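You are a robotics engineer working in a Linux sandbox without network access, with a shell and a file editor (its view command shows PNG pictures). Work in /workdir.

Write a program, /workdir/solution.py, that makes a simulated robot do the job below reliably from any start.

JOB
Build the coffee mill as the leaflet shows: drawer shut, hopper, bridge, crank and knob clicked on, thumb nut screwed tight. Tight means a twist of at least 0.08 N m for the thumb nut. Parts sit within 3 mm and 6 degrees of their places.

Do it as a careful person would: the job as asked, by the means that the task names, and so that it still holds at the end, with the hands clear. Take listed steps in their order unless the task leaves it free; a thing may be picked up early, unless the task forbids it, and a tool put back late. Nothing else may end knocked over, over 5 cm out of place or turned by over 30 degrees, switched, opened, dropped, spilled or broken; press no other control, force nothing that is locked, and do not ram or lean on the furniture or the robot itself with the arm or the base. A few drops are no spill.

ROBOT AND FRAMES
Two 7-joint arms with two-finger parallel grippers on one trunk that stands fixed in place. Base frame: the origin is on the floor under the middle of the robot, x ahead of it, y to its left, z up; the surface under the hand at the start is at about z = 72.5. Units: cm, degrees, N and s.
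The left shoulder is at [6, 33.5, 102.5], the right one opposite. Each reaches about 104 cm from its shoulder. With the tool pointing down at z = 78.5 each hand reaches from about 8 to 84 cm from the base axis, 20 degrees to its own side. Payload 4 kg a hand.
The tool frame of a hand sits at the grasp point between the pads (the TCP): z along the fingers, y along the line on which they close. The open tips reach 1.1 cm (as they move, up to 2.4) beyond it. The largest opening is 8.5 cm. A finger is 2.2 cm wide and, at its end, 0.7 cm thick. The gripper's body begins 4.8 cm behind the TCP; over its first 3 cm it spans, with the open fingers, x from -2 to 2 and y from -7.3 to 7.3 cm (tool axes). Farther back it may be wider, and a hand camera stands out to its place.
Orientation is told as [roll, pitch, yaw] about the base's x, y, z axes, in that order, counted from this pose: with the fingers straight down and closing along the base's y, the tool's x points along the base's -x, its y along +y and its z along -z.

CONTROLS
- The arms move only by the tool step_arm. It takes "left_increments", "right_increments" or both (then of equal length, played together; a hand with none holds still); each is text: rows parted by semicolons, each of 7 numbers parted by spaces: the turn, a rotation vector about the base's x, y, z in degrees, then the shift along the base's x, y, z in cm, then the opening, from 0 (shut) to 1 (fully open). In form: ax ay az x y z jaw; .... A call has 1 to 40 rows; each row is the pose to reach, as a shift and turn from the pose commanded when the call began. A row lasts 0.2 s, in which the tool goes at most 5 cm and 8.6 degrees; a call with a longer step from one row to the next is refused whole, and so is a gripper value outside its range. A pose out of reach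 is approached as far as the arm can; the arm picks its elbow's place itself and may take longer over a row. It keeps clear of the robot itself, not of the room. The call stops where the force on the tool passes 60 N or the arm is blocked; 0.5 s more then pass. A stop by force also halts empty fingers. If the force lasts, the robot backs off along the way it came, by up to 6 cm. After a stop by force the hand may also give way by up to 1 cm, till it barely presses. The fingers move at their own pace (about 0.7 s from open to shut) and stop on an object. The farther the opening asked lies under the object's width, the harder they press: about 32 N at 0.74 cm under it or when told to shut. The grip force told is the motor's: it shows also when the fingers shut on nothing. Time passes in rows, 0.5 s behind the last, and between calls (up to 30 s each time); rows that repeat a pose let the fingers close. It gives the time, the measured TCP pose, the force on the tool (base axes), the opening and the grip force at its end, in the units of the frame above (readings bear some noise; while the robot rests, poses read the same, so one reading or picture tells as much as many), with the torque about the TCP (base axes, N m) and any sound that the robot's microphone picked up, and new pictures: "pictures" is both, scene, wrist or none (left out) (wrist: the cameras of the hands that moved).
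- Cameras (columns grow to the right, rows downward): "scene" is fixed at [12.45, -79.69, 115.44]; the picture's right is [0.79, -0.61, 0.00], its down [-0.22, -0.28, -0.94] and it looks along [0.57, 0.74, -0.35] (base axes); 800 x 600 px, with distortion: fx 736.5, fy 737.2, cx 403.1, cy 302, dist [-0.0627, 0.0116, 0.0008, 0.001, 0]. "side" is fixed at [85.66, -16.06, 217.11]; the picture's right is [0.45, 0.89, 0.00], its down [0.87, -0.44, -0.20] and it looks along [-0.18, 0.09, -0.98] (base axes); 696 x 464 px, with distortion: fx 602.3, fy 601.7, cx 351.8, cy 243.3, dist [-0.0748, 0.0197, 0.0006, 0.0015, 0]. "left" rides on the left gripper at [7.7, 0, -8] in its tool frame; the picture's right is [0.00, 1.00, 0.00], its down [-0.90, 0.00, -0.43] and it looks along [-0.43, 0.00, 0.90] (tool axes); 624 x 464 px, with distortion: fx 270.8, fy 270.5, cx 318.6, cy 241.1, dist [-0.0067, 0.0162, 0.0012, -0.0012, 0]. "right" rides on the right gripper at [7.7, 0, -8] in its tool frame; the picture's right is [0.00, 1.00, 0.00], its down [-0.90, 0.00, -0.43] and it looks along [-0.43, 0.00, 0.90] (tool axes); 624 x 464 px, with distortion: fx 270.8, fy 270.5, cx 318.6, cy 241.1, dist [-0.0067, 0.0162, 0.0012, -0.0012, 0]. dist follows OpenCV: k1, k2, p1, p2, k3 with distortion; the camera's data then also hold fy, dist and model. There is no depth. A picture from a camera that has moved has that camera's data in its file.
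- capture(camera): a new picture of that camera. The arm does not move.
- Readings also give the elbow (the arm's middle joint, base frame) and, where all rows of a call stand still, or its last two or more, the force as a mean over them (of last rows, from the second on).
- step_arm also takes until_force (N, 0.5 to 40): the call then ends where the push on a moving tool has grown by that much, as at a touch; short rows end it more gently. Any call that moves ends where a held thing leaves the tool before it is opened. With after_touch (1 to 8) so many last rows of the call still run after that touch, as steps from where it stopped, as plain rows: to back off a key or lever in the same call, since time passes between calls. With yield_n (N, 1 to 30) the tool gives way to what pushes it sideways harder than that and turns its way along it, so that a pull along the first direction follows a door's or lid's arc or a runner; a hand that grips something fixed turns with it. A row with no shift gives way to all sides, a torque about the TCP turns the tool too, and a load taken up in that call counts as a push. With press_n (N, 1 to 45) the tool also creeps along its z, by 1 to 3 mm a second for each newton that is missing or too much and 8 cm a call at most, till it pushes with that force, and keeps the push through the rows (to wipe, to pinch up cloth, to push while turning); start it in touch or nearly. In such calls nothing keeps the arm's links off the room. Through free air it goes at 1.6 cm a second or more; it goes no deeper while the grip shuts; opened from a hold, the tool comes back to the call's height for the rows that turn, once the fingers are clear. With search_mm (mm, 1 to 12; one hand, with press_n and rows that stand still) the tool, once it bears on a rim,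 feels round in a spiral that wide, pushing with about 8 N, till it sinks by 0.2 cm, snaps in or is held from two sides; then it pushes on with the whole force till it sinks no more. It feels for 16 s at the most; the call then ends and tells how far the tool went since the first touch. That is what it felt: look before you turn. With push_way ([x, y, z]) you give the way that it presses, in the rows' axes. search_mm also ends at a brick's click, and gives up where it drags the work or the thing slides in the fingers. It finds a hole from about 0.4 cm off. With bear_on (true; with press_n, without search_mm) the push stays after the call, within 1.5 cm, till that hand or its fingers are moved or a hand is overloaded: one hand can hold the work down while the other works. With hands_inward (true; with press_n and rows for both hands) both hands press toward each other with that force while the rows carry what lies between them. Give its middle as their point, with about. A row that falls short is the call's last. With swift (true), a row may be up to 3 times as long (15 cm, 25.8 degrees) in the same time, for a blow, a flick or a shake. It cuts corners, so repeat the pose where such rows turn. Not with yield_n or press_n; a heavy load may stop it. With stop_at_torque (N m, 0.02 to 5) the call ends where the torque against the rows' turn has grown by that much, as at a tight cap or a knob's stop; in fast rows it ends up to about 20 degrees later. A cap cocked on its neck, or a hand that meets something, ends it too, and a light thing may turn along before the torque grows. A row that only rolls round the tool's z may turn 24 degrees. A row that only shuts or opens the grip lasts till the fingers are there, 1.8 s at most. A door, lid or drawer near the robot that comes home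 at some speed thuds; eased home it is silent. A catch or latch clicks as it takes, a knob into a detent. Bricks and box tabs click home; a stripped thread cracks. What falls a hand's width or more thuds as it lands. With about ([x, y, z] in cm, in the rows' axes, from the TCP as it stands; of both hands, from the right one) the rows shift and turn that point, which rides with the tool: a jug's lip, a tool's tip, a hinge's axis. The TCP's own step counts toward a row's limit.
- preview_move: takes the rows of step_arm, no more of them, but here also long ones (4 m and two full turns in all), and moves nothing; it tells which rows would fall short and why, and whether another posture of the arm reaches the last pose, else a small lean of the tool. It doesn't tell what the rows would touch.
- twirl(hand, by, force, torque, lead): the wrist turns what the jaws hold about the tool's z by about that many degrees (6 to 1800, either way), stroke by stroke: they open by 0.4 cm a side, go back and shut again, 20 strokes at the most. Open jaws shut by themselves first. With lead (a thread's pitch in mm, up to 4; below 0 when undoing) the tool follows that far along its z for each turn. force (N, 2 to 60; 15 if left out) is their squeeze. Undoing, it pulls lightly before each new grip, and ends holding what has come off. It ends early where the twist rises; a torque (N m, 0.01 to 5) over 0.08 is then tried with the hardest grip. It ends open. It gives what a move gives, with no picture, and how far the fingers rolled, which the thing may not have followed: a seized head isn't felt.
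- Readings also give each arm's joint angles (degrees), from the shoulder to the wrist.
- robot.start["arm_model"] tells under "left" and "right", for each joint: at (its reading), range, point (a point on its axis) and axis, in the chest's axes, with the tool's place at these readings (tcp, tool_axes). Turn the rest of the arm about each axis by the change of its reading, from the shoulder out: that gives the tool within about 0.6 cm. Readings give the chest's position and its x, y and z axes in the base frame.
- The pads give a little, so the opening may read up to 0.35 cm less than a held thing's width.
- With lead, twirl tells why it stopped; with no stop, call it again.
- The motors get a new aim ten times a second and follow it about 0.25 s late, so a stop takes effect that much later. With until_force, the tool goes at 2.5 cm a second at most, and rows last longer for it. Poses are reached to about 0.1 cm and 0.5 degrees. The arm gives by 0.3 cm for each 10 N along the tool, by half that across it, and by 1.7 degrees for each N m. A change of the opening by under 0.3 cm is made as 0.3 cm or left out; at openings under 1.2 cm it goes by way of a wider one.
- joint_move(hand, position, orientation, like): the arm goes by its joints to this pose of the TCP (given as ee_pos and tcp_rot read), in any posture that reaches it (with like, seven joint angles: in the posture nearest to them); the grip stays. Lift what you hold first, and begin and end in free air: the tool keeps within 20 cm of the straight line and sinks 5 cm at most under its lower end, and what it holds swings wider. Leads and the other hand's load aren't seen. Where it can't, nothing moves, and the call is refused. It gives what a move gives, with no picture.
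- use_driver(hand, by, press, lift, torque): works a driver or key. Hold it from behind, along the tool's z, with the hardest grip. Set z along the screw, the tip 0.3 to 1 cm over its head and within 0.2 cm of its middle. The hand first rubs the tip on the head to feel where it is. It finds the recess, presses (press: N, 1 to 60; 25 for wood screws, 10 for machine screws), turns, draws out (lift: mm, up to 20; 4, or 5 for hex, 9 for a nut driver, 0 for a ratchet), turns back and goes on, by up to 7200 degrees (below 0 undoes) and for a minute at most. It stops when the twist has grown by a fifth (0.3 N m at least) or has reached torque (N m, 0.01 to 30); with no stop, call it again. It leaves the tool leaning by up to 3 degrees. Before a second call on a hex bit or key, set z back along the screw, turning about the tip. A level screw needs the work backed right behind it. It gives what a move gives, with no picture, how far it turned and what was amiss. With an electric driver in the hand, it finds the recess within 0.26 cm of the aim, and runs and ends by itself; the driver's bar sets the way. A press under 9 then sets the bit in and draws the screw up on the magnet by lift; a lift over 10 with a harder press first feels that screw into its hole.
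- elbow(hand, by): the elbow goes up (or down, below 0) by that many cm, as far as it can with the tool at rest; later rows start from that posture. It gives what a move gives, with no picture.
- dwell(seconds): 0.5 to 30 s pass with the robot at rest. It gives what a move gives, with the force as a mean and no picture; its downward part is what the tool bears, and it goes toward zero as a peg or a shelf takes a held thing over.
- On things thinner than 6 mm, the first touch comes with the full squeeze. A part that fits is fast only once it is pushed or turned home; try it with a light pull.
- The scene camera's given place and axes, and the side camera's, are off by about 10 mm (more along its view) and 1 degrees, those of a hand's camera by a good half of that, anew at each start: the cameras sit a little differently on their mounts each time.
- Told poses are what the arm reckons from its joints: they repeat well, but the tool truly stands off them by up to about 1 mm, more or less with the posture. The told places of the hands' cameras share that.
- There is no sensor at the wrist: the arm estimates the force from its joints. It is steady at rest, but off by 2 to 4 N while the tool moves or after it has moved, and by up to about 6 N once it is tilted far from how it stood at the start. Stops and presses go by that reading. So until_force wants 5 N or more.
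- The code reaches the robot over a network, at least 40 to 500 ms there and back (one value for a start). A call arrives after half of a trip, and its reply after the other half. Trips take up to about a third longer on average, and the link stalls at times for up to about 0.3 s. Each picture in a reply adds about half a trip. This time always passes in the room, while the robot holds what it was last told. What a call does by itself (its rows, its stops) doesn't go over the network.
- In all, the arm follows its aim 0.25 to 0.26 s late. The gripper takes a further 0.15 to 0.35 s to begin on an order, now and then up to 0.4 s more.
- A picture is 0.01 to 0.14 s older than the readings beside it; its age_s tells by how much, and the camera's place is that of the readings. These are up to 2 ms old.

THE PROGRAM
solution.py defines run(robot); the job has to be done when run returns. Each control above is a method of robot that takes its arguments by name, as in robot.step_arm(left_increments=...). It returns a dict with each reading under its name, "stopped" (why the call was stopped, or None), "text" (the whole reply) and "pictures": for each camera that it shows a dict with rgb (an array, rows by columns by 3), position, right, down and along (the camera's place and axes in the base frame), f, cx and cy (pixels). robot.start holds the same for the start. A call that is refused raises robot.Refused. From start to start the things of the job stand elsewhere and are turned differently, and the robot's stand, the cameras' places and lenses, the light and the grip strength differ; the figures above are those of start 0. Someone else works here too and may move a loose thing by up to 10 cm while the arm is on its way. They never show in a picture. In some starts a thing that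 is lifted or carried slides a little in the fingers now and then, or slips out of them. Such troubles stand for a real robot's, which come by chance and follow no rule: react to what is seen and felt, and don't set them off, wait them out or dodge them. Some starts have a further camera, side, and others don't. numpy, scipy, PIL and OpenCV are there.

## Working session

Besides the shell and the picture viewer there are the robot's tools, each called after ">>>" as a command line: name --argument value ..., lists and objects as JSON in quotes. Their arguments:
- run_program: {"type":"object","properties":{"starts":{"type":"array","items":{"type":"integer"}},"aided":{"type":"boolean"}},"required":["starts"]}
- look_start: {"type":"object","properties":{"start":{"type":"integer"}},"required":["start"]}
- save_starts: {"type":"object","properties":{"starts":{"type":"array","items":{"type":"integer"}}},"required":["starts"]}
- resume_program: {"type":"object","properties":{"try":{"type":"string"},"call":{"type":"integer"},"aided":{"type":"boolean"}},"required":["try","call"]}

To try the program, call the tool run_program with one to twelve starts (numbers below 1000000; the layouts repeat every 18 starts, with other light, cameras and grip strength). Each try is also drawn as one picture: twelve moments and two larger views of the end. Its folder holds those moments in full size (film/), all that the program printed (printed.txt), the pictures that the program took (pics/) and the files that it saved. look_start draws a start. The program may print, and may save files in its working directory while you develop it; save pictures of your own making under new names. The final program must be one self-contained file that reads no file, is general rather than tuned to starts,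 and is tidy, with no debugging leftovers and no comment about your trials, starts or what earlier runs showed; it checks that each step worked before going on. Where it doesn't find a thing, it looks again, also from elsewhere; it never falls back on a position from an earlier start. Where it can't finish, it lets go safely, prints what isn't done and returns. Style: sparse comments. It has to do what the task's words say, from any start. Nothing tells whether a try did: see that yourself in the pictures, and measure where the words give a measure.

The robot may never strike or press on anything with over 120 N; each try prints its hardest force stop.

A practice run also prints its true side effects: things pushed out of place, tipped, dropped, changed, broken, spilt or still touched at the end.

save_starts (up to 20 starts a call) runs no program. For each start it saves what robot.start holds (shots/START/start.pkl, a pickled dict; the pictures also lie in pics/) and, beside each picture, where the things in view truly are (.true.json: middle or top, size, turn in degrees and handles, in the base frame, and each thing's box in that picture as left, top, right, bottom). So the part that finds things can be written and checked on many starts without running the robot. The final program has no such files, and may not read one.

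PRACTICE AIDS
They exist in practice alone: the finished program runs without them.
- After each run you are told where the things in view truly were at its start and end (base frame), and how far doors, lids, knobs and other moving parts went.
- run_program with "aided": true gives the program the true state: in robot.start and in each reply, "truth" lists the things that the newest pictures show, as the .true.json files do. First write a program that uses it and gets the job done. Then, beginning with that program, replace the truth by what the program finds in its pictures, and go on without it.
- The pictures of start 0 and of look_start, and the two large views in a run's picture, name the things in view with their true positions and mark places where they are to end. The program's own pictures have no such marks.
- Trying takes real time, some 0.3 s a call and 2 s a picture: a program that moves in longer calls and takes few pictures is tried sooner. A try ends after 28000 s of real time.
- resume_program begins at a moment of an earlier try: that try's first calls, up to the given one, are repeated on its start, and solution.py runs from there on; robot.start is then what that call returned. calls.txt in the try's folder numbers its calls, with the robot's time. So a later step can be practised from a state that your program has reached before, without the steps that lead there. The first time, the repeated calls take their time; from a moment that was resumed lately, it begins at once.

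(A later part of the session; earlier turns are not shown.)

View /workdir/v/scene0.png

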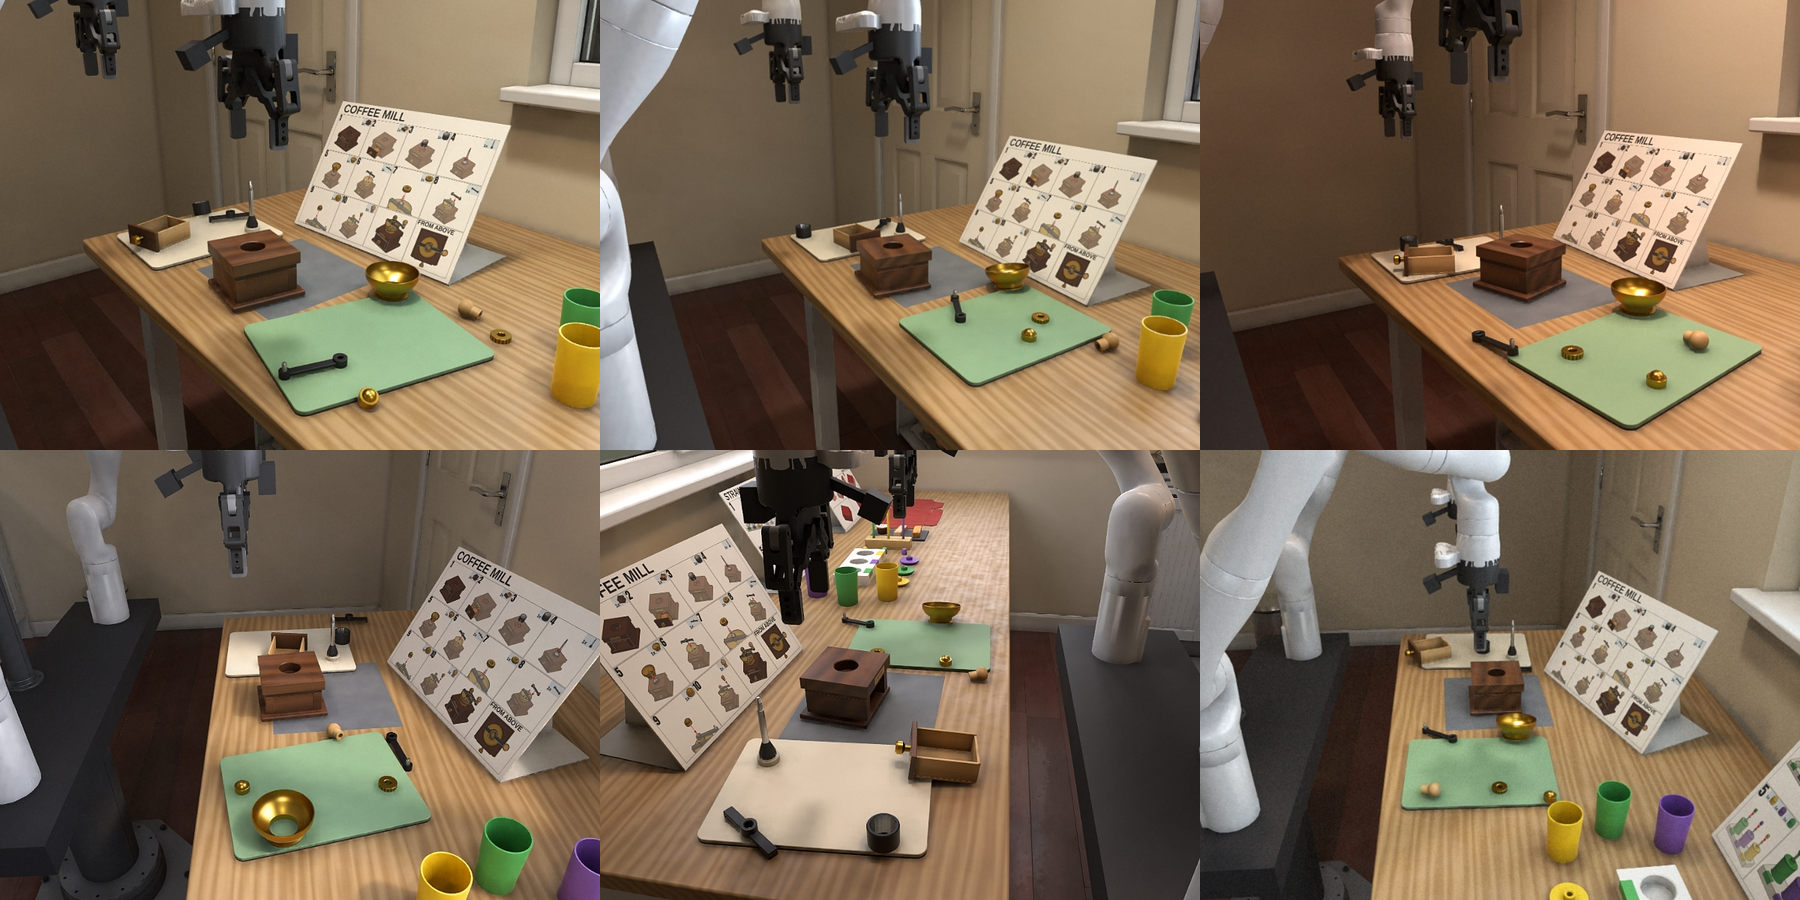

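View /workdir/v/scene1.png

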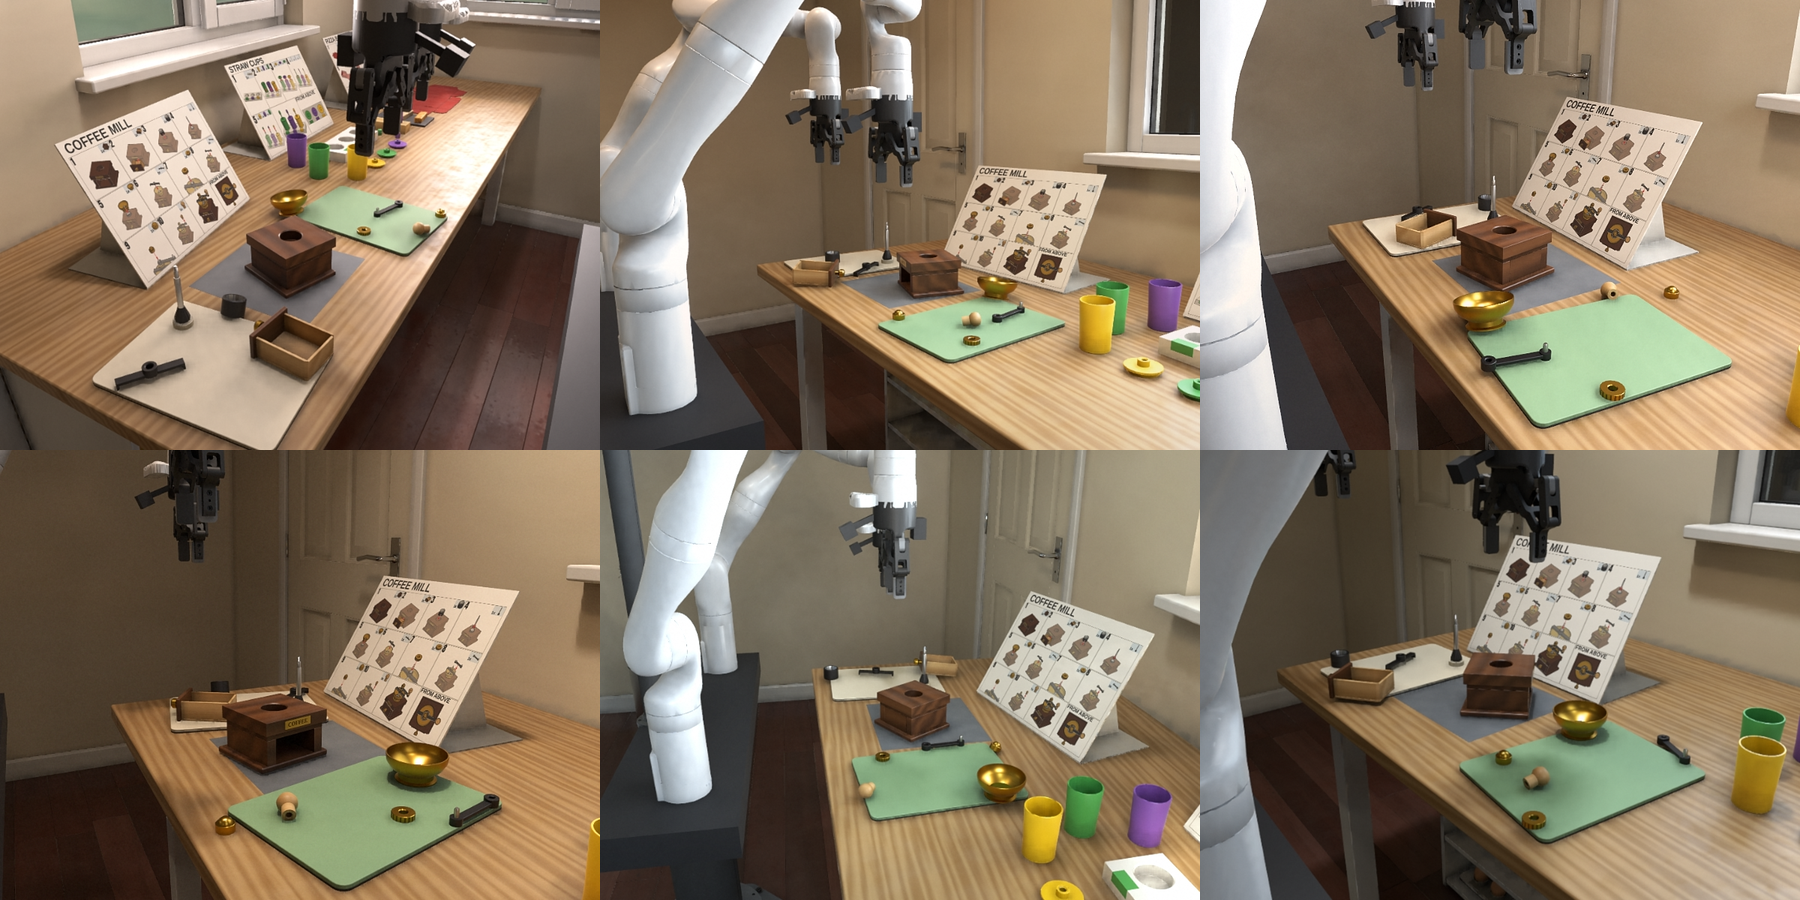

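View /workdir/v/scene2.png

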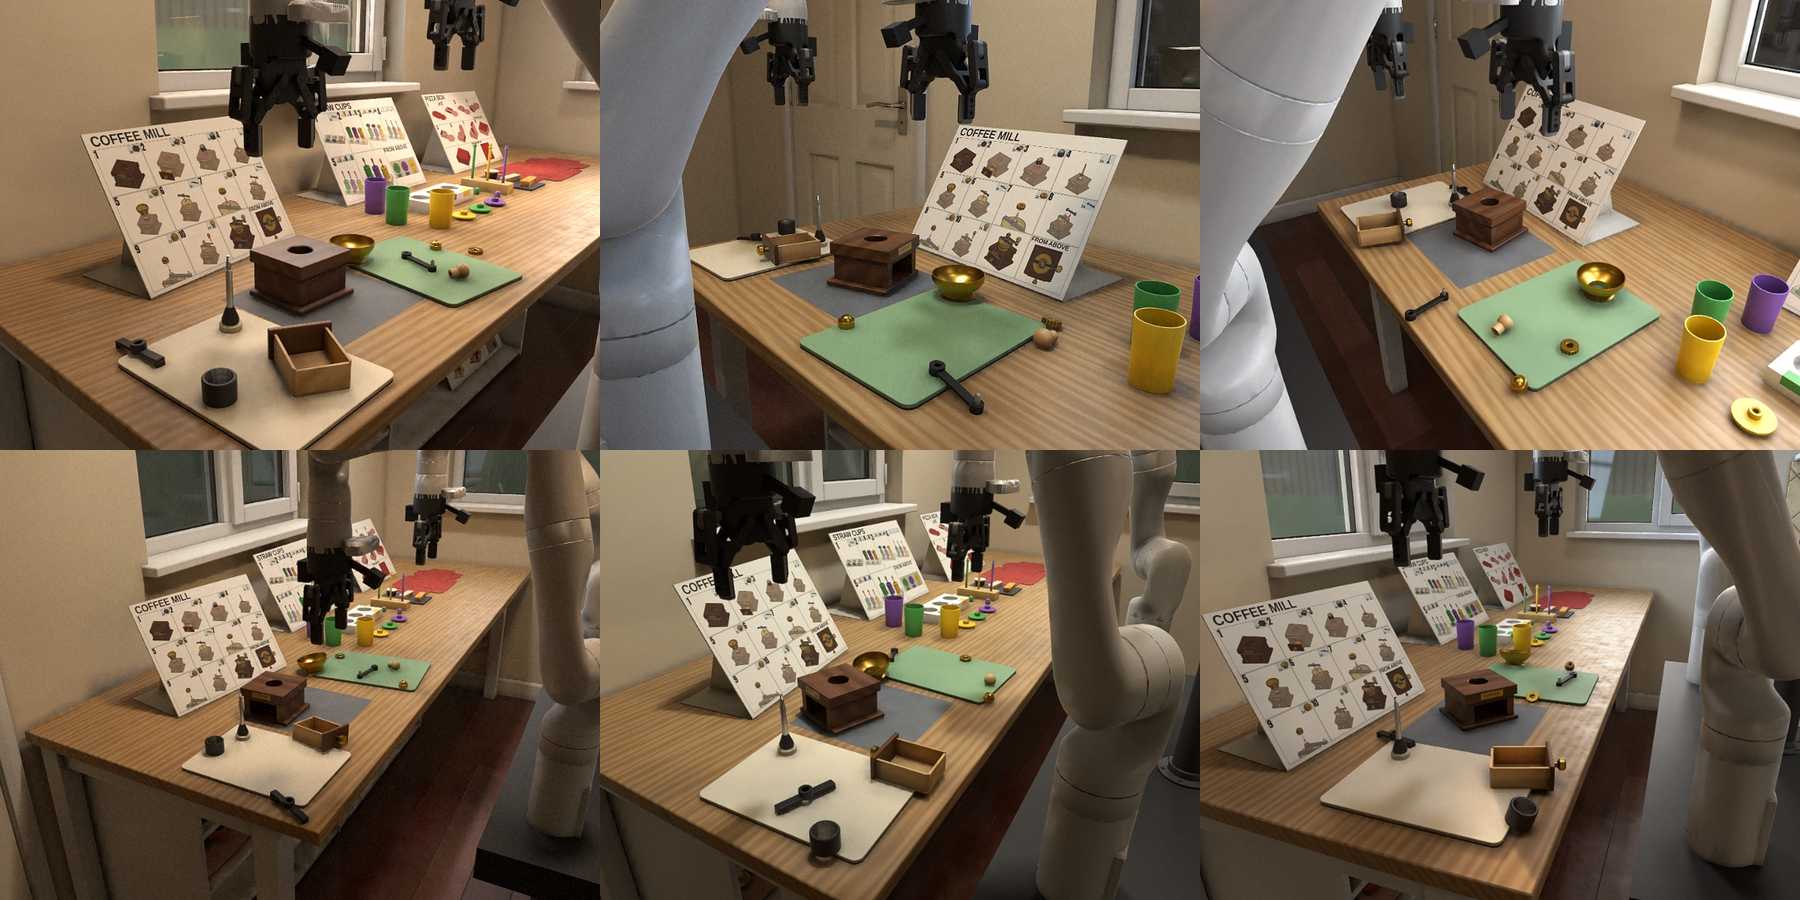

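```bash
cd /workdir; cat > truth.py <<'E'
import json,glob,pickle
def things(s):
    T={}
    for f in glob.glob(f'shots/{s}/pics/*.true.json'):
        for t in json.load(open(f))['things']:
            T.setdefault(t['name'],t)
    return T
if __name__=='__main__':
  for s in range(18):
    T=things(s)
    d=pickle.load(open(f'shots/{s}/start.pkl','rb'))
    print('--',s,list(d['pictures']),d['left_ee_pos'],d['right_ee_pos'])
    for n in sorted(T):
        t=T[n]
        print('  ',n[:18].ljust(18),t['centre'],t['size'],t['yaw'],t['tilt'],t['foot_top_z'][0])
E
python3 truth.py
```

```text
-- 0 ['scene', 'right', 'left', 'side'] [43.33, 15.41, 109.34] [49.91, -21.53, 103.08]
   bean hopper        [75.0, -22.3, 75.3] [9.0, 9.0, 4.0] -28.0 0 73.3
   bearing bridge     [72.8, 26.4, 74.3] [10.0, 2.1, 2.1] -20.0 0 73.3
   burr ring          [70.0, 35.1, 74.5] [4.2, 4.2, 3.0] -121.0 16 72.3
   burr spindle       [72.8, 17.2, 79.1] [2.7, 2.7, 11.1] -91.0 0 73.5
   coffee mill case   [58.5, -5.7, 76.6] [13.2, 12.6, 8.2] 171.0 0 72.5
   crank knob         [79.8, -34.6, 73.7] [2.8, 2.8, 3.5] 26.0 78 71.5
   cream prep board   [62.9, 22.9, 73.4] [22.0, 30.0, 1.8] -91.0 0 72.5
   green prep board   [61.5, -29.9, 72.9] [22.0, 30.0, 0.8] -104.0 0 72.5
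   grounds drawer     [53.7, 24.0, 75.5] [8.8, 12.2, 4.4] -74.0 0 73.3
   mill crank         [51.0, -31.3, 74.4] [9.6, 1.9, 2.2] 162.0 0 73.3
   notched collar     [78.0, -41.5, 72.9] [3.0, 2.9, 0.8] -75.0 0 72.5
   thumb nut          [52.5, -40.1, 73.8] [2.5, 2.5, 1.8] -23.0 23 72.4
-- 1 ['scene', 'right', 'left', 'side'] [44.16, 12.78, 110.09] [48.62, -24.24, 106.19]
   bean hopper        [76.7, -20.1, 75.1] [9.0, 9.0, 4.0] -180.0 13 72.1
   bearing bridge     [73.9, 28.0, 74.3] [10.0, 2.1, 2.1] 42.0 0 73.3
   burr ring          [51.9, 31.5, 74.8] [4.2, 4.2, 3.0] 178.0 0 73.3
   burr spindle       [74.3, 19.0, 79.1] [2.7, 2.7, 11.1] -88.0 0 73.5
   coffee mill case   [58.3, -4.9, 76.6] [13.2, 12.6, 8.2] 82.0 0 72.5
   crank knob         [74.6, -45.8, 73.7] [2.8, 2.8, 3.5] -86.0 78 71.5
   cream prep board   [64.1, 24.3, 73.4] [22.0, 30.0, 1.8] -88.0 0 72.5
   green prep board   [65.1, -32.1, 72.9] [22.0, 30.0, 0.8] -91.0 0 72.5
   grounds drawer     [61.2, 17.8, 75.5] [8.8, 12.2, 4.4] 8.0 0 73.3
   mill crank         [61.4, -23.8, 74.4] [9.6, 1.9, 2.2] 61.0 0 73.3
   notched collar     [71.5, -34.2, 73.7] [3.0, 2.9, 0.8] 150.0 0 73.3
   thumb nut          [65.3, -37.9, 74.2] [2.5, 2.5, 1.8] -9.0 0 73.3
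-- 2 ['scene', 'right', 'left', 'side'] [52.51, 34.08, 100.68] [43.16, -15.97, 110.33]
   bean hopper        [74.7, -12.3, 75.3] [9.0, 9.0, 4.0] 165.0 0 73.3
   bearing bridge     [65.8, 39.0, 74.0] [10.0, 2.1, 2.1] -84.0 4 72.5
   burr ring          [56.8, 41.6, 74.8] [4.2, 4.2, 3.0] -111.0 0 73.3
   burr spindle       [72.5, 26.5, 79.1] [2.7, 2.7, 11.1] -92.0 0 73.5
   coffee mill case   [65.9, 9.2, 76.6] [13.2, 12.6, 8.2] 107.0 0 72.5
   crank knob         [71.4, -26.8, 74.5] [2.8, 2.8, 3.5] 141.0 78 72.3
   cream prep board   [62.7, 32.3, 73.4] [22.0, 30.0, 1.8] -92.0 0 72.5
   green prep board   [63.7, -23.0, 72.9] [22.0, 30.0, 0.8] -84.0 0 72.5
   grounds drawer     [53.9, 26.6, 75.5] [8.8, 12.2, 4.4] -114.0 0 73.3
   mill crank         [48.2, -10.6, 74.1] [9.6, 1.9, 2.2] -83.0 6 72.5
   notched collar     [55.4, -19.2, 73.7] [3.0, 2.9, 0.8] -27.0 0 73.3
   thumb nut          [59.1, -30.9, 74.2] [2.5, 2.5, 1.8] 11.0 0 73.3
-- 3 ['scene', 'right', 'left', 'side'] [45.31, 7.63, 108.54] [46.16, -28.7, 108.93]
   bean hopper        [50.4, -45.3, 75.3] [9.0, 9.0, 4.0] -19.0 0 73.3
   bearing bridge     [71.8, 26.5, 73.5] [10.0, 2.1, 2.1] 175.0 0 72.5
   burr ring          [67.8, 13.4, 74.8] [4.2, 4.2, 3.0] -105.0 0 73.3
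   burr spindle       [64.2, 5.1, 79.1] [2.7, 2.7, 11.1] -90.0 0 73.5
   coffee mill case   [53.4, -11.1, 76.6] [13.2, 12.6, 8.2] -176.0 0 72.5
   crank knob         [60.9, -23.7, 74.0] [2.8, 2.8, 3.5] 48.0 99 72.0
   cream prep board   [54.3, 10.7, 73.4] [22.0, 30.0, 1.8] -90.0 0 72.5
   green prep board   [56.4, -36.5, 72.9] [22.0, 30.0, 0.8] -81.0 0 72.5
   grounds drawer     [53.8, 7.0, 75.5] [8.8, 12.2, 4.4] 169.0 0 73.3
   mill crank         [71.6, -29.1, 73.6] [9.6, 1.9, 2.2] -83.0 0 72.5
   notched collar     [67.5, -37.6, 73.7] [3.0, 2.9, 0.8] -142.0 0 73.3
   thumb nut          [44.1, -36.4, 74.2] [2.5, 2.5, 1.8] -29.0 0 73.3
-- 4 ['scene', 'right', 'left', 'side'] [51.57, 17.28, 103.51] [47.97, -25.58, 104.1]
   bean hopper        [43.1, -46.2, 75.1] [9.0, 9.0, 4.0] 4.0 14 72.1
   bearing bridge     [60.1, 24.2, 74.0] [10.0, 2.1, 2.1] 148.0 5 72.5
   burr ring          [42.8, 22.7, 74.8] [4.2, 4.2, 3.0] 5.0 0 73.3
   burr spindle       [63.3, 9.6, 79.1] [2.7, 2.7, 11.1] -86.0 0 73.5
   coffee mill case   [55.7, -8.6, 76.6] [13.2, 12.6, 8.2] -97.0 0 72.5
   coffee mill leafle [82.5, -8.3, 85.8] [42.0, 19.3, 26.5] -96.0 0 72.5
   crank knob         [33.1, -21.0, 73.7] [2.8, 2.8, 3.5] 110.0 78 71.5
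   cream prep board   [52.9, 14.3, 73.4] [22.0, 30.0, 1.8] -86.0 0 72.5
   green prep board   [46.2, -34.2, 72.9] [22.0, 30.0, 0.8] -88.0 0 72.5
   grounds drawer     [38.1, 6.3, 75.5] [8.8, 12.2, 4.4] 98.0 7 72.5
   mill crank         [62.1, -41.9, 74.1] [9.6, 1.9, 2.2] -27.0 6 72.5
   notched collar     [54.2, -27.0, 73.7] [3.0, 2.9, 0.8] -156.0 0 73.3
   thumb nut          [39.8, -25.0, 74.2] [2.5, 2.5, 1.8] -36.0 0 73.3
-- 5 ['scene', 'right', 'left', 'side'] [50.43, 20.26, 103.95] [51.2, -18.17, 101.42]
   bean hopper        [60.0, -10.5, 75.2] [9.0, 9.0, 4.0] -168.0 15 71.8
   bearing bridge     [63.3, 20.3, 73.5] [10.0, 2.1, 2.1] -179.0 0 72.5
   burr ring          [55.9, 32.2, 74.8] [4.2, 4.2, 3.0] -162.0 0 73.3
   burr spindle       [63.8, 27.8, 79.1] [2.7, 2.7, 11.1] -93.0 0 73.5
   coffee mill case   [56.8, 5.4, 76.6] [13.2, 12.6, 8.2] 89.0 0 72.5
   crank knob         [41.4, -29.1, 74.5] [2.8, 2.8, 3.5] -138.0 78 72.3
   cream prep board   [54.1, 33.8, 73.4] [22.0, 30.0, 1.8] -93.0 0 72.5
   green beaker       [73.0, -40.5, 76.9] [6.0, 5.8, 8.8] -90.0 0 72.5
   green prep board   [51.2, -21.9, 72.9] [22.0, 30.0, 0.8] -92.0 0 72.5
   grounds drawer     [40.0, 29.8, 75.5] [8.8, 12.2, 4.4] -69.0 0 73.3
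   mill crank         [43.1, -9.4, 74.1] [9.6, 1.9, 2.2] 140.0 6 72.5
   notched collar     [54.5, -28.7, 73.7] [3.0, 2.9, 0.8] 159.0 0 73.3
   thumb nut          [63.7, -32.3, 74.2] [2.5, 2.5, 1.8] 175.0 0 73.3
   yellow beaker      [63.5, -45.0, 76.9] [6.0, 5.8, 8.8] -90.0 0 72.5
-- 6 ['scene', 'right', 'left', 'side'] [43.86, 13.68, 107.13] [50.31, -20.52, 103.35]
   bean hopper        [78.3, -22.0, 75.0] [9.0, 9.0, 4.0] 86.0 11 72.1
   bearing bridge     [68.2, 35.1, 74.3] [10.0, 2.1, 2.1] 56.0 0 73.3
   burr ring          [66.8, 16.5, 74.6] [4.2, 4.2, 3.0] -144.0 21 72.2
   burr spindle       [72.2, 23.3, 79.1] [2.7, 2.7, 11.1] -85.0 0 73.5
   coffee mill case   [65.2, 0.3, 76.6] [13.2, 12.6, 8.2] -21.0 0 72.5
   crank knob         [47.7, -25.8, 74.5] [2.8, 2.8, 3.5] -65.0 78 72.3
   cream prep board   [61.8, 28.0, 73.4] [22.0, 30.0, 1.8] -85.0 0 72.5
   green prep board   [60.8, -28.6, 72.9] [22.0, 30.0, 0.8] -98.0 0 72.5
   grounds drawer     [53.7, 20.6, 75.5] [8.8, 12.2, 4.4] 84.0 0 73.3
   mill crank         [57.8, -32.8, 74.4] [9.6, 1.9, 2.2] 71.0 0 73.3
   notched collar     [58.6, -20.2, 73.7] [3.0, 2.9, 0.8] 69.0 0 73.3
   thumb nut          [46.2, -36.2, 74.2] [2.5, 2.5, 1.8] 20.0 0 73.3
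-- 7 ['scene', 'right', 'left', 'side'] [52.42, 14.25, 103.08] [49.54, -22.44, 101.26]
   bean hopper        [77.7, -18.8, 75.0] [9.0, 9.0, 4.0] 86.0 11 71.9
   bearing bridge     [64.1, 17.8, 74.0] [10.0, 2.1, 2.1] 28.0 5 72.5
   burr ring          [59.7, 29.8, 74.8] [4.2, 4.2, 3.0] 156.0 0 73.3
   burr spindle       [72.7, 21.8, 79.1] [2.7, 2.7, 11.1] -93.0 0 73.5
   coffee mill case   [69.5, -4.1, 76.6] [13.2, 12.6, 8.2] -105.0 0 72.5
   crank knob         [61.5, -30.8, 74.5] [2.8, 2.8, 3.5] -154.0 78 72.3
   cream prep board   [63.0, 27.8, 73.4] [22.0, 30.0, 1.8] -93.0 0 72.5
   green prep board   [62.5, -29.6, 72.9] [22.0, 30.0, 0.8] -85.0 0 72.5
   grounds drawer     [50.0, 15.4, 75.3] [8.8, 12.2, 4.4] 53.0 6 72.4
   mill crank         [70.8, -30.8, 74.4] [9.6, 1.9, 2.2] 12.0 0 73.3
   notched collar     [56.2, -37.7, 73.7] [3.0, 2.9, 0.8] 88.0 0 73.3
   thumb nut          [51.8, -20.0, 74.2] [2.5, 2.5, 1.8] 118.0 0 73.3
   yellow beaker      [73.5, -50.0, 76.9] [6.0, 5.8, 8.8] -90.0 0 72.5
-- 8 ['scene', 'right', 'left', 'side'] [49.0, 23.52, 104.12] [41.91, -18.9, 110.17]
   bean hopper        [41.2, -18.1, 75.2] [9.0, 9.0, 4.0] 53.0 14 71.7
   bearing bridge     [51.4, 32.2, 74.3] [10.0, 2.1, 2.1] -150.0 0 73.3
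   burr ring          [68.1, 29.3, 74.8] [4.2, 4.2, 3.0] -32.0 0 73.3
   burr spindle       [63.4, 18.0, 79.1] [2.7, 2.7, 11.1] -92.0 0 73.5
   coffee mill case   [53.8, -2.9, 76.6] [13.2, 12.6, 8.2] -168.0 0 72.5
   coffee mill leafle [83.9, 7.4, 85.8] [42.0, 19.3, 26.5] -92.0 0 72.5
   crank knob         [63.4, -20.3, 74.0] [2.8, 2.8, 3.5] 16.0 100 72.1
   cream prep board   [53.6, 23.8, 73.4] [22.0, 30.0, 1.8] -92.0 0 72.5
   green prep board   [51.4, -31.0, 72.9] [22.0, 30.0, 0.8] -96.0 0 72.5
   grounds drawer     [48.4, 18.5, 75.5] [8.8, 12.2, 4.4] 114.0 0 73.3
   mill crank         [39.8, -29.0, 74.4] [9.6, 1.9, 2.2] -13.0 0 73.3
   notched collar     [46.3, -40.1, 73.7] [3.0, 2.9, 0.8] -59.0 0 73.3
   thumb nut          [73.2, -24.6, 73.4] [2.5, 2.5, 1.8] 38.0 0 72.5
-- 9 ['scene', 'right', 'left', 'side'] [51.39, 17.73, 103.73] [41.5, -19.8, 109.63]
   bean hopper        [70.5, -27.6, 75.3] [9.0, 9.0, 4.0] -172.0 0 73.3
   bearing bridge     [73.7, 18.4, 74.3] [10.0, 2.1, 2.1] -146.0 0 73.3
   burr ring          [60.3, 29.0, 74.5] [4.2, 4.2, 3.0] 34.0 17 72.2
   burr spindle       [69.7, 8.6, 79.1] [2.7, 2.7, 11.1] -103.0 0 73.5
   coffee mill case   [56.7, -8.1, 76.6] [13.2, 12.6, 8.2] 13.0 0 72.5
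   crank knob         [49.2, -29.3, 74.5] [2.8, 2.8, 3.5] -46.0 78 72.3
   cream prep board   [61.2, 16.2, 73.4] [22.0, 30.0, 1.8] -103.0 0 72.5
   green prep board   [59.7, -31.5, 72.9] [22.0, 30.0, 0.8] -77.0 0 72.5
   grounds drawer     [51.9, 14.8, 75.5] [8.8, 12.2, 4.4] -122.0 0 73.3
   mill crank         [70.3, -39.7, 74.4] [9.6, 1.9, 2.2] -167.0 0 73.3
   notched collar     [61.8, -36.2, 73.7] [3.0, 2.9, 0.8] -138.0 0 73.3
   thumb nut          [41.4, -28.3, 73.4] [2.5, 2.5, 1.8] -29.0 0 72.5
-- 10 ['scene', 'right', 'left', 'side'] [52.21, 15.4, 100.26] [45.86, -29.2, 109.7]
   bean hopper        [63.1, -43.6, 75.3] [9.0, 9.0, 4.0] -31.0 0 73.3
   bearing bridge     [49.9, 22.1, 74.3] [10.0, 2.1, 2.1] 163.0 0 73.3
   burr ring          [37.1, 22.0, 74.8] [4.2, 4.2, 3.0] -20.0 0 73.3
   burr spindle       [61.4, 11.3, 79.1] [2.7, 2.7, 11.1] -92.0 0 73.5
   coffee mill case   [53.5, -10.7, 76.6] [13.2, 12.6, 8.2] 120.0 0 72.5
   crank knob         [38.9, -39.3, 74.5] [2.8, 2.8, 3.5] 121.0 78 72.3
   cream prep board   [51.6, 17.1, 73.4] [22.0, 30.0, 1.8] -92.0 0 72.5
   green prep board   [53.0, -34.9, 72.9] [22.0, 30.0, 0.8] -87.0 0 72.5
   grounds drawer     [67.2, 22.6, 75.5] [8.8, 12.2, 4.4] -95.0 7 72.5
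   mill crank         [57.5, -23.7, 74.4] [9.6, 1.9, 2.2] 3.0 0 73.3
   notched collar     [43.9, -26.3, 73.7] [3.0, 2.9, 0.8] 96.0 0 73.3
   thumb nut          [68.6, -26.2, 73.8] [2.5, 2.5, 1.8] 82.0 25 72.4
-- 11 ['scene', 'right', 'left', 'side'] [42.52, 17.57, 110.8] [50.05, -21.17, 104.55]
   bean hopper        [64.9, -21.4, 75.3] [9.0, 9.0, 4.0] -126.0 0 73.3
   bearing bridge     [59.4, 27.0, 74.3] [10.0, 2.1, 2.1] 26.0 0 73.3
   burr ring          [48.4, 34.2, 74.8] [4.2, 4.2, 3.0] 38.0 0 73.3
   burr spindle       [68.8, 19.0, 79.1] [2.7, 2.7, 11.1] -89.0 0 73.5
   coffee mill case   [63.2, -2.6, 76.6] [13.2, 12.6, 8.2] 44.0 0 72.5
   crank knob         [48.1, -29.1, 74.5] [2.8, 2.8, 3.5] -125.0 78 72.3
   cream prep board   [58.8, 24.4, 73.4] [22.0, 30.0, 1.8] -89.0 0 72.5
   green prep board   [56.6, -29.7, 72.9] [22.0, 30.0, 0.8] -97.0 0 72.5
   grounds drawer     [44.5, 17.6, 75.5] [8.8, 12.2, 4.4] -143.0 0 73.3
   mill crank         [71.9, -35.0, 74.1] [9.6, 1.9, 2.2] -121.0 6 72.5
   notched collar     [42.0, -35.2, 73.7] [3.0, 2.9, 0.8] -138.0 0 73.3
   thumb nut          [48.9, -21.0, 74.2] [2.5, 2.5, 1.8] -160.0 0 73.3
   yellow beaker      [68.5, -50.0, 76.9] [6.0, 5.8, 8.8] -90.0 0 72.5
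-- 12 ['scene', 'right', 'left', 'side'] [50.01, 29.14, 101.31] [45.53, -6.41, 110.91]
   bean hopper        [63.9, -5.1, 75.3] [9.0, 9.0, 4.0] 176.0 0 73.3
   bearing bridge     [62.7, 43.7, 74.0] [10.0, 2.1, 2.1] 0.0 5 72.5
   burr ring          [46.6, 43.1, 74.8] [4.2, 4.2, 3.0] 162.0 0 73.3
   burr spindle       [59.2, 30.4, 79.1] [2.7, 2.7, 11.1] -88.0 0 73.5
   coffee mill case   [60.9, 13.0, 76.6] [13.2, 12.6, 8.2] 88.0 0 72.5
   crank knob         [43.8, -10.9, 74.5] [2.8, 2.8, 3.5] 119.0 78 72.3
   cream prep board   [49.0, 35.6, 73.4] [22.0, 30.0, 1.8] -88.0 0 72.5
   green prep board   [51.9, -12.6, 72.9] [22.0, 30.0, 0.8] -99.0 0 72.5
   grounds drawer     [43.7, 30.9, 75.5] [8.8, 12.2, 4.4] 59.0 0 73.3
   mill crank         [52.9, -12.0, 74.4] [9.6, 1.9, 2.2] 159.0 0 73.3
   notched collar     [48.5, -27.9, 72.9] [3.0, 2.9, 0.8] -90.0 0 72.5
   thumb nut          [54.9, -22.3, 74.2] [2.5, 2.5, 1.8] 135.0 0 73.3
-- 13 ['scene', 'right', 'left', 'side'] [50.09, 21.1, 104.94] [50.38, -20.35, 103.79]
   bean hopper        [59.5, -16.3, 75.3] [9.0, 9.0, 4.0] -34.0 0 73.3
   bearing bridge     [47.6, 35.5, 74.0] [10.0, 2.1, 2.1] 116.0 5 72.5
   burr ring          [56.4, 37.1, 74.8] [4.2, 4.2, 3.0] -71.0 0 73.3
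   burr spindle       [57.1, 23.4, 79.1] [2.7, 2.7, 11.1] -86.0 0 73.5
   coffee mill case   [54.4, 0.1, 76.6] [13.2, 12.6, 8.2] 22.0 0 72.5
   coffee mill leafle [82.5, -8.3, 85.8] [42.0, 19.3, 26.5] -93.0 0 72.5
   crank knob         [57.0, -35.6, 73.7] [2.8, 2.8, 3.5] -87.0 78 71.8
   cream prep board   [46.7, 28.2, 73.4] [22.0, 30.0, 1.8] -86.0 0 72.5
   green beaker       [68.0, -45.5, 76.9] [6.0, 5.8, 8.8] -90.0 0 72.5
   green prep board   [45.9, -23.2, 72.9] [22.0, 30.0, 0.8] -86.0 0 72.5
   grounds drawer     [47.4, 20.5, 75.5] [8.8, 12.2, 4.4] -100.0 0 73.3
   mill crank         [38.5, -36.0, 74.1] [9.6, 1.9, 2.2] -100.0 6 72.5
   notched collar     [62.6, -32.8, 73.4] [3.0, 2.9, 0.8] 109.0 20 72.4
   thumb nut          [38.2, -14.2, 74.2] [2.5, 2.5, 1.8] -152.0 0 73.3
   yellow beaker      [58.5, -50.0, 76.9] [6.0, 5.8, 8.8] -90.0 0 72.5
-- 14 ['scene', 'right', 'left', 'side'] [44.08, 13.16, 106.23] [47.02, -27.33, 109.11]
   bean hopper        [65.2, -27.9, 75.3] [9.0, 9.0, 4.0] -146.0 0 73.3
   bearing bridge     [66.8, 24.6, 74.0] [10.0, 2.1, 2.1] 103.0 5 72.5
   burr ring          [49.3, 27.7, 74.8] [4.2, 4.2, 3.0] 102.0 0 73.3
   burr spindle       [61.3, 19.7, 79.1] [2.7, 2.7, 11.1] -89.0 0 73.5
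   coffee mill case   [61.5, 3.4, 76.6] [13.2, 12.6, 8.2] -165.0 0 72.5
   crank knob         [44.1, -26.2, 74.5] [2.8, 2.8, 3.5] -105.0 78 72.3
   cream prep board   [51.2, 24.9, 73.4] [22.0, 30.0, 1.8] -89.0 0 72.5
   green prep board   [55.2, -28.1, 72.9] [22.0, 30.0, 0.8] -89.0 0 72.5
   grounds drawer     [40.5, 15.1, 75.5] [8.8, 12.2, 4.4] 73.0 0 73.3
   mill crank         [36.8, -13.0, 73.6] [9.6, 1.9, 2.2] 12.0 0 72.5
   notched collar     [50.5, -35.9, 73.7] [3.0, 2.9, 0.8] 47.0 0 73.3
   thumb nut          [39.2, -37.3, 73.8] [2.5, 2.5, 1.8] 146.0 24 72.3
   yellow beaker      [63.5, -50.0, 76.9] [6.0, 5.8, 8.8] -90.0 0 72.5
-- 15 ['scene', 'right', 'left', 'side'] [46.41, 39.99, 105.26] [45.03, -9.25, 109.32]
   bean hopper        [77.5, -11.1, 75.1] [9.0, 9.0, 4.0] 63.0 14 71.7
   bearing bridge     [49.8, 49.9, 74.0] [10.0, 2.1, 2.1] 158.0 5 72.5
   burr ring          [74.3, 40.1, 74.8] [4.2, 4.2, 3.0] 77.0 0 73.3
   burr spindle       [72.5, 32.0, 79.1] [2.7, 2.7, 11.1] -90.0 0 73.5
   coffee mill case   [73.5, 16.2, 76.6] [13.2, 12.6, 8.2] -179.0 0 72.5
   crank knob         [56.7, -22.2, 74.5] [2.8, 2.8, 3.5] 37.0 78 72.3
   cream prep board   [62.5, 37.5, 73.4] [22.0, 30.0, 1.8] -90.0 0 72.5
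   green prep board   [62.4, -20.0, 72.9] [22.0, 30.0, 0.8] -85.0 0 72.5
   grounds drawer     [55.6, 24.9, 75.3] [8.8, 12.2, 4.4] -102.0 8 72.4
   mill crank         [62.2, -15.5, 74.4] [9.6, 1.9, 2.2] 81.0 0 73.3
   notched collar     [74.9, -23.7, 73.7] [3.0, 2.9, 0.8] -103.0 0 73.3
   thumb nut          [49.9, -11.3, 74.2] [2.5, 2.5, 1.8] -27.0 0 73.3
-- 16 ['scene', 'right', 'left', 'side'] [49.31, 37.59, 106.99] [37.43, -3.82, 102.08]
   bean hopper        [61.9, -8.2, 75.1] [9.0, 9.0, 4.0] 110.0 12 71.9
   bearing bridge     [45.5, 35.9, 74.3] [10.0, 2.1, 2.1] -110.0 0 73.3
   burr ring          [36.8, 42.3, 74.8] [4.2, 4.2, 3.0] -44.0 0 73.3
   burr spindle       [57.1, 27.1, 79.1] [2.7, 2.7, 11.1] -87.0 0 73.5
   coffee mill case   [57.5, 10.3, 76.6] [13.2, 12.6, 8.2] 160.0 0 72.5
   crank knob         [35.9, -18.2, 74.5] [2.8, 2.8, 3.5] -5.0 78 72.3
   cream prep board   [46.9, 32.2, 73.4] [22.0, 30.0, 1.8] -87.0 0 72.5
   green prep board   [48.3, -19.9, 72.9] [22.0, 30.0, 0.8] -93.0 0 72.5
   grounds drawer     [36.2, 22.0, 75.5] [8.8, 12.2, 4.4] 93.0 0 73.3
   mill crank         [63.9, -21.4, 74.1] [9.6, 1.9, 2.2] 115.0 6 72.5
   notched collar     [46.3, -28.4, 73.7] [3.0, 2.9, 0.8] -142.0 0 73.3
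   thumb nut          [33.1, -10.5, 73.9] [2.5, 2.5, 1.8] 102.0 33 72.3
-- 17 ['scene', 'right', 'left', 'side'] [49.62, 29.64, 108.88] [43.1, -16.05, 110.45]
   bean hopper        [56.4, -32.1, 75.1] [9.0, 9.0, 4.0] 178.0 14 72.0
   bearing bridge     [62.8, 20.2, 74.0] [10.0, 2.1, 2.1] 162.0 5 72.5
   burr ring          [32.3, 36.0, 74.5] [4.2, 4.2, 3.0] -63.0 18 72.2
   burr spindle       [58.4, 25.4, 79.1] [2.7, 2.7, 11.1] -90.0 0 73.5
   coffee mill case   [52.8, 2.9, 76.6] [13.2, 12.6, 8.2] -130.0 0 72.5
   coffee mill leafle [82.0, 14.6, 85.8] [42.0, 19.3, 26.5] -95.0 0 72.5
   crank knob         [40.9, -33.2, 74.1] [2.8, 2.8, 3.5] -113.0 121 71.7
   cream prep board   [48.4, 30.9, 73.4] [22.0, 30.0, 1.8] -90.0 0 72.5
   green prep board   [47.2, -20.3, 72.9] [22.0, 30.0, 0.8] -89.0 0 72.5
   grounds drawer     [34.9, 24.3, 75.5] [8.8, 12.2, 4.4] -70.0 0 73.3
   mill crank         [39.5, -23.1, 74.4] [9.6, 1.9, 2.2] 76.0 0 73.3
   notched collar     [44.2, -9.0, 73.5] [3.0, 2.9, 0.8] 1.0 30 72.5
   thumb nut          [57.6, -14.8, 74.2] [2.5, 2.5, 1.8] 153.0 0 73.3
```

```bash
cd /workdir; python3 -c "
from PIL import Image
im=Image.open('shots/4/pics/000_scene.png').convert('RGB').crop((0,90,280,440)).resize((1120,1400),Image.LANCZOS); im.save('v/a.png')
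im=Image.open('shots/13/pics/000_scene.png').convert('RGB').crop((410,160,710,410)).resize((1500,1250),Image.LANCZOS); im.save('v/b.png')
"
```

```text
(no output)
```

View /workdir/v/b.png

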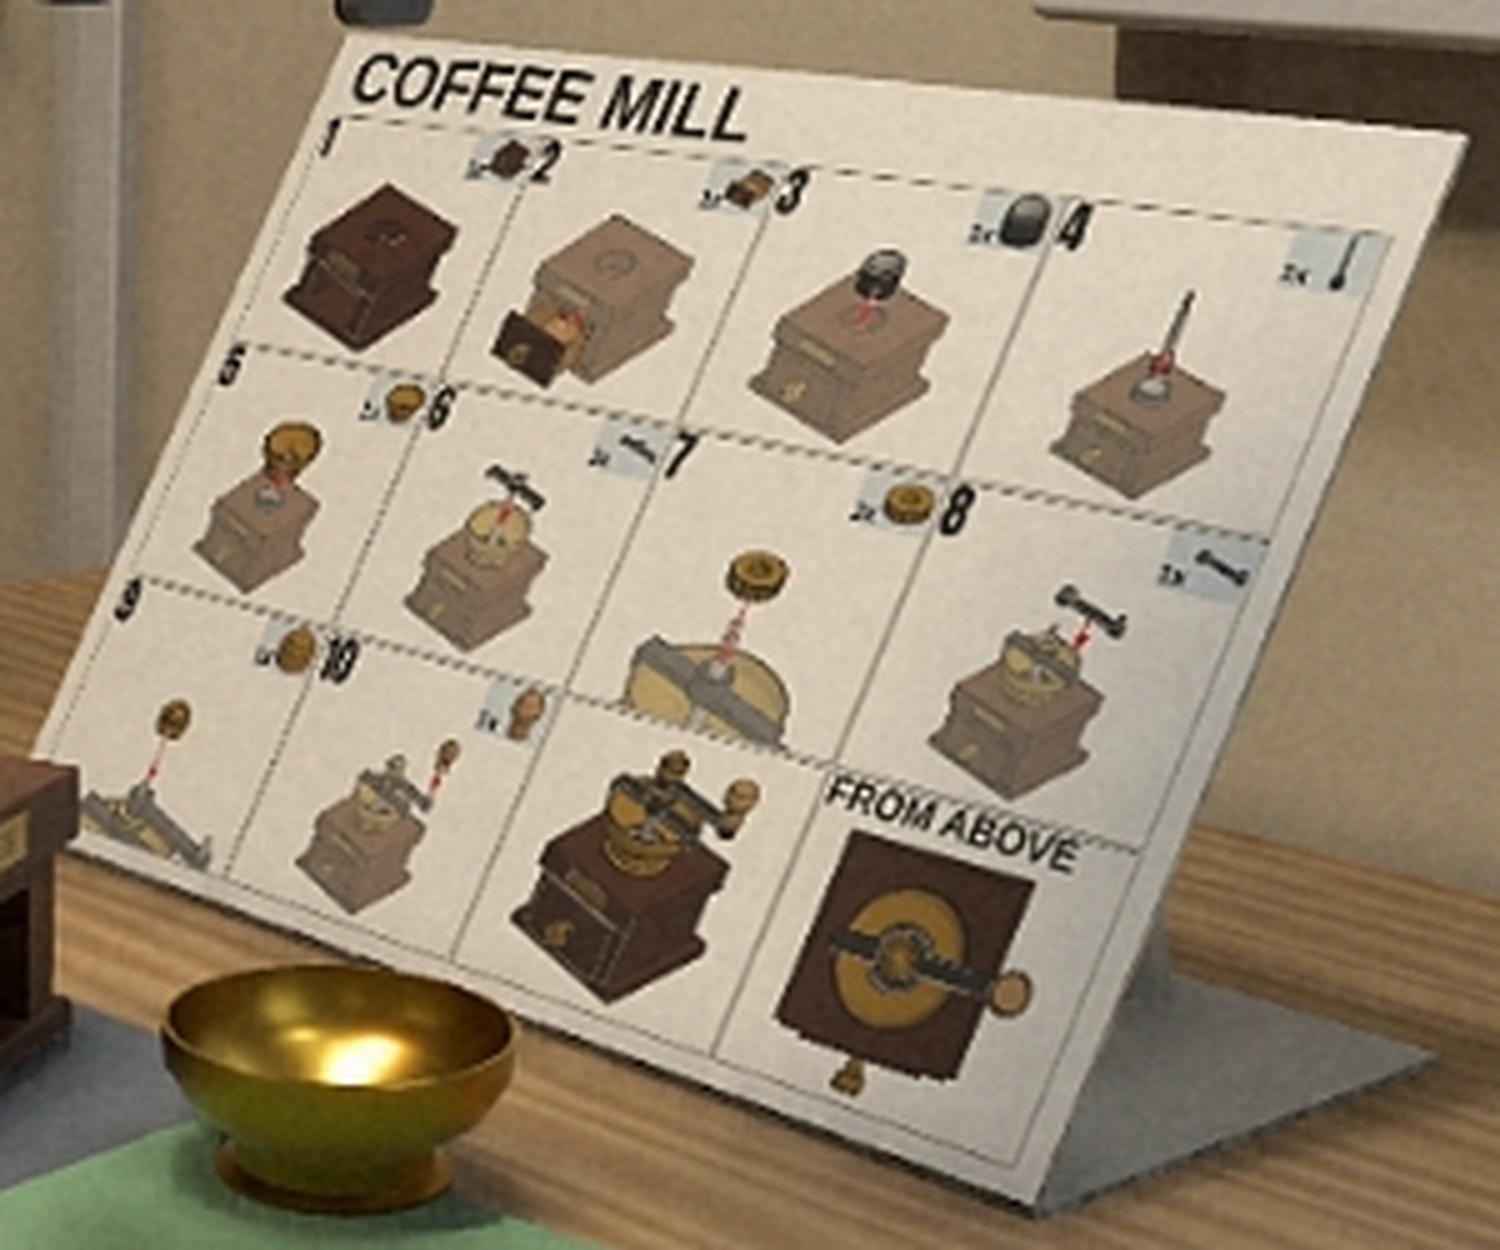

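>>> look_start --start 4

```text
t: 0.0
left_ee_pos: [51.57, 17.28, 103.51]
left_tcp_rot: [0.0, 0.0, 0.1]
left_wrist_force: [0.0, 0.0, 0.0]
left_ft_torque: [0.0, 0.0, 0.0]
left_finger_gap: 8.53
left_grip_force: 0.1
left_joint angles: [-8.7, 31.8, -48.2, 76.0, 23.4, 82.2, 141.8]
left_elbow: [27.4, 37.01, 138.5]
right_ee_pos: [47.97, -25.58, 104.1]
right_tcp_rot: [0.0, 0.0, 0.0]
right_wrist_force: [0.0, 0.0, 0.0]
right_ft_torque: [0.0, 0.0, 0.0]
right_finger_gap: 8.53
right_grip_force: 0.0
right_joint angles: [-33.1, 33.0, -72.2, 86.0, 31.5, 83.8, 140.2]
right_elbow: [24.3, -46.0, 138.1]
chest position: [-0.0, -0.01, 102.48]
chest axes: [[1.0, 0.0004, 0.0], [-0.0004, 1.0, 0.0], [0.0, 0.0, 1.0]]
pictures: runs/002_start4/pics/000_scene.png, runs/002_start4/pics/000_right.png, runs/002_start4/pics/000_left.png, runs/002_start4/pics/000_side.png
```

View /workdir/runs/002_start4/pics/000_scene.png

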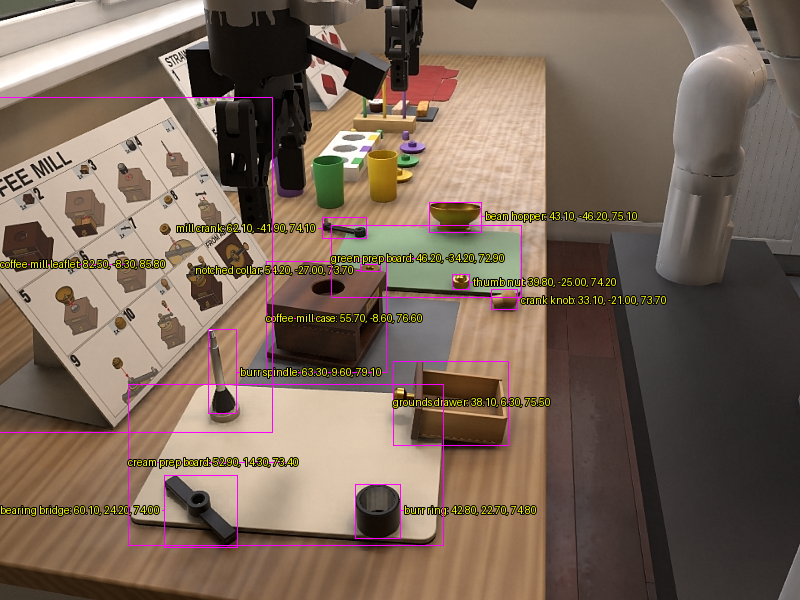

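```bash
cd /workdir; python3 -c "
from PIL import Image
ims=[Image.open(f'shots/{i}/pics/000_side.png').convert('RGB') for i in range(18)]
M=Image.new('RGB',(696*3,464*2))
for j in range(6):
    M.paste(ims[j*3],((j%3)*696,(j//3)*464))
M.save(f'v/side.png')
"; ls runs runs/*
```

```text
runs:
002_start4

runs/002_start4:
pics
```

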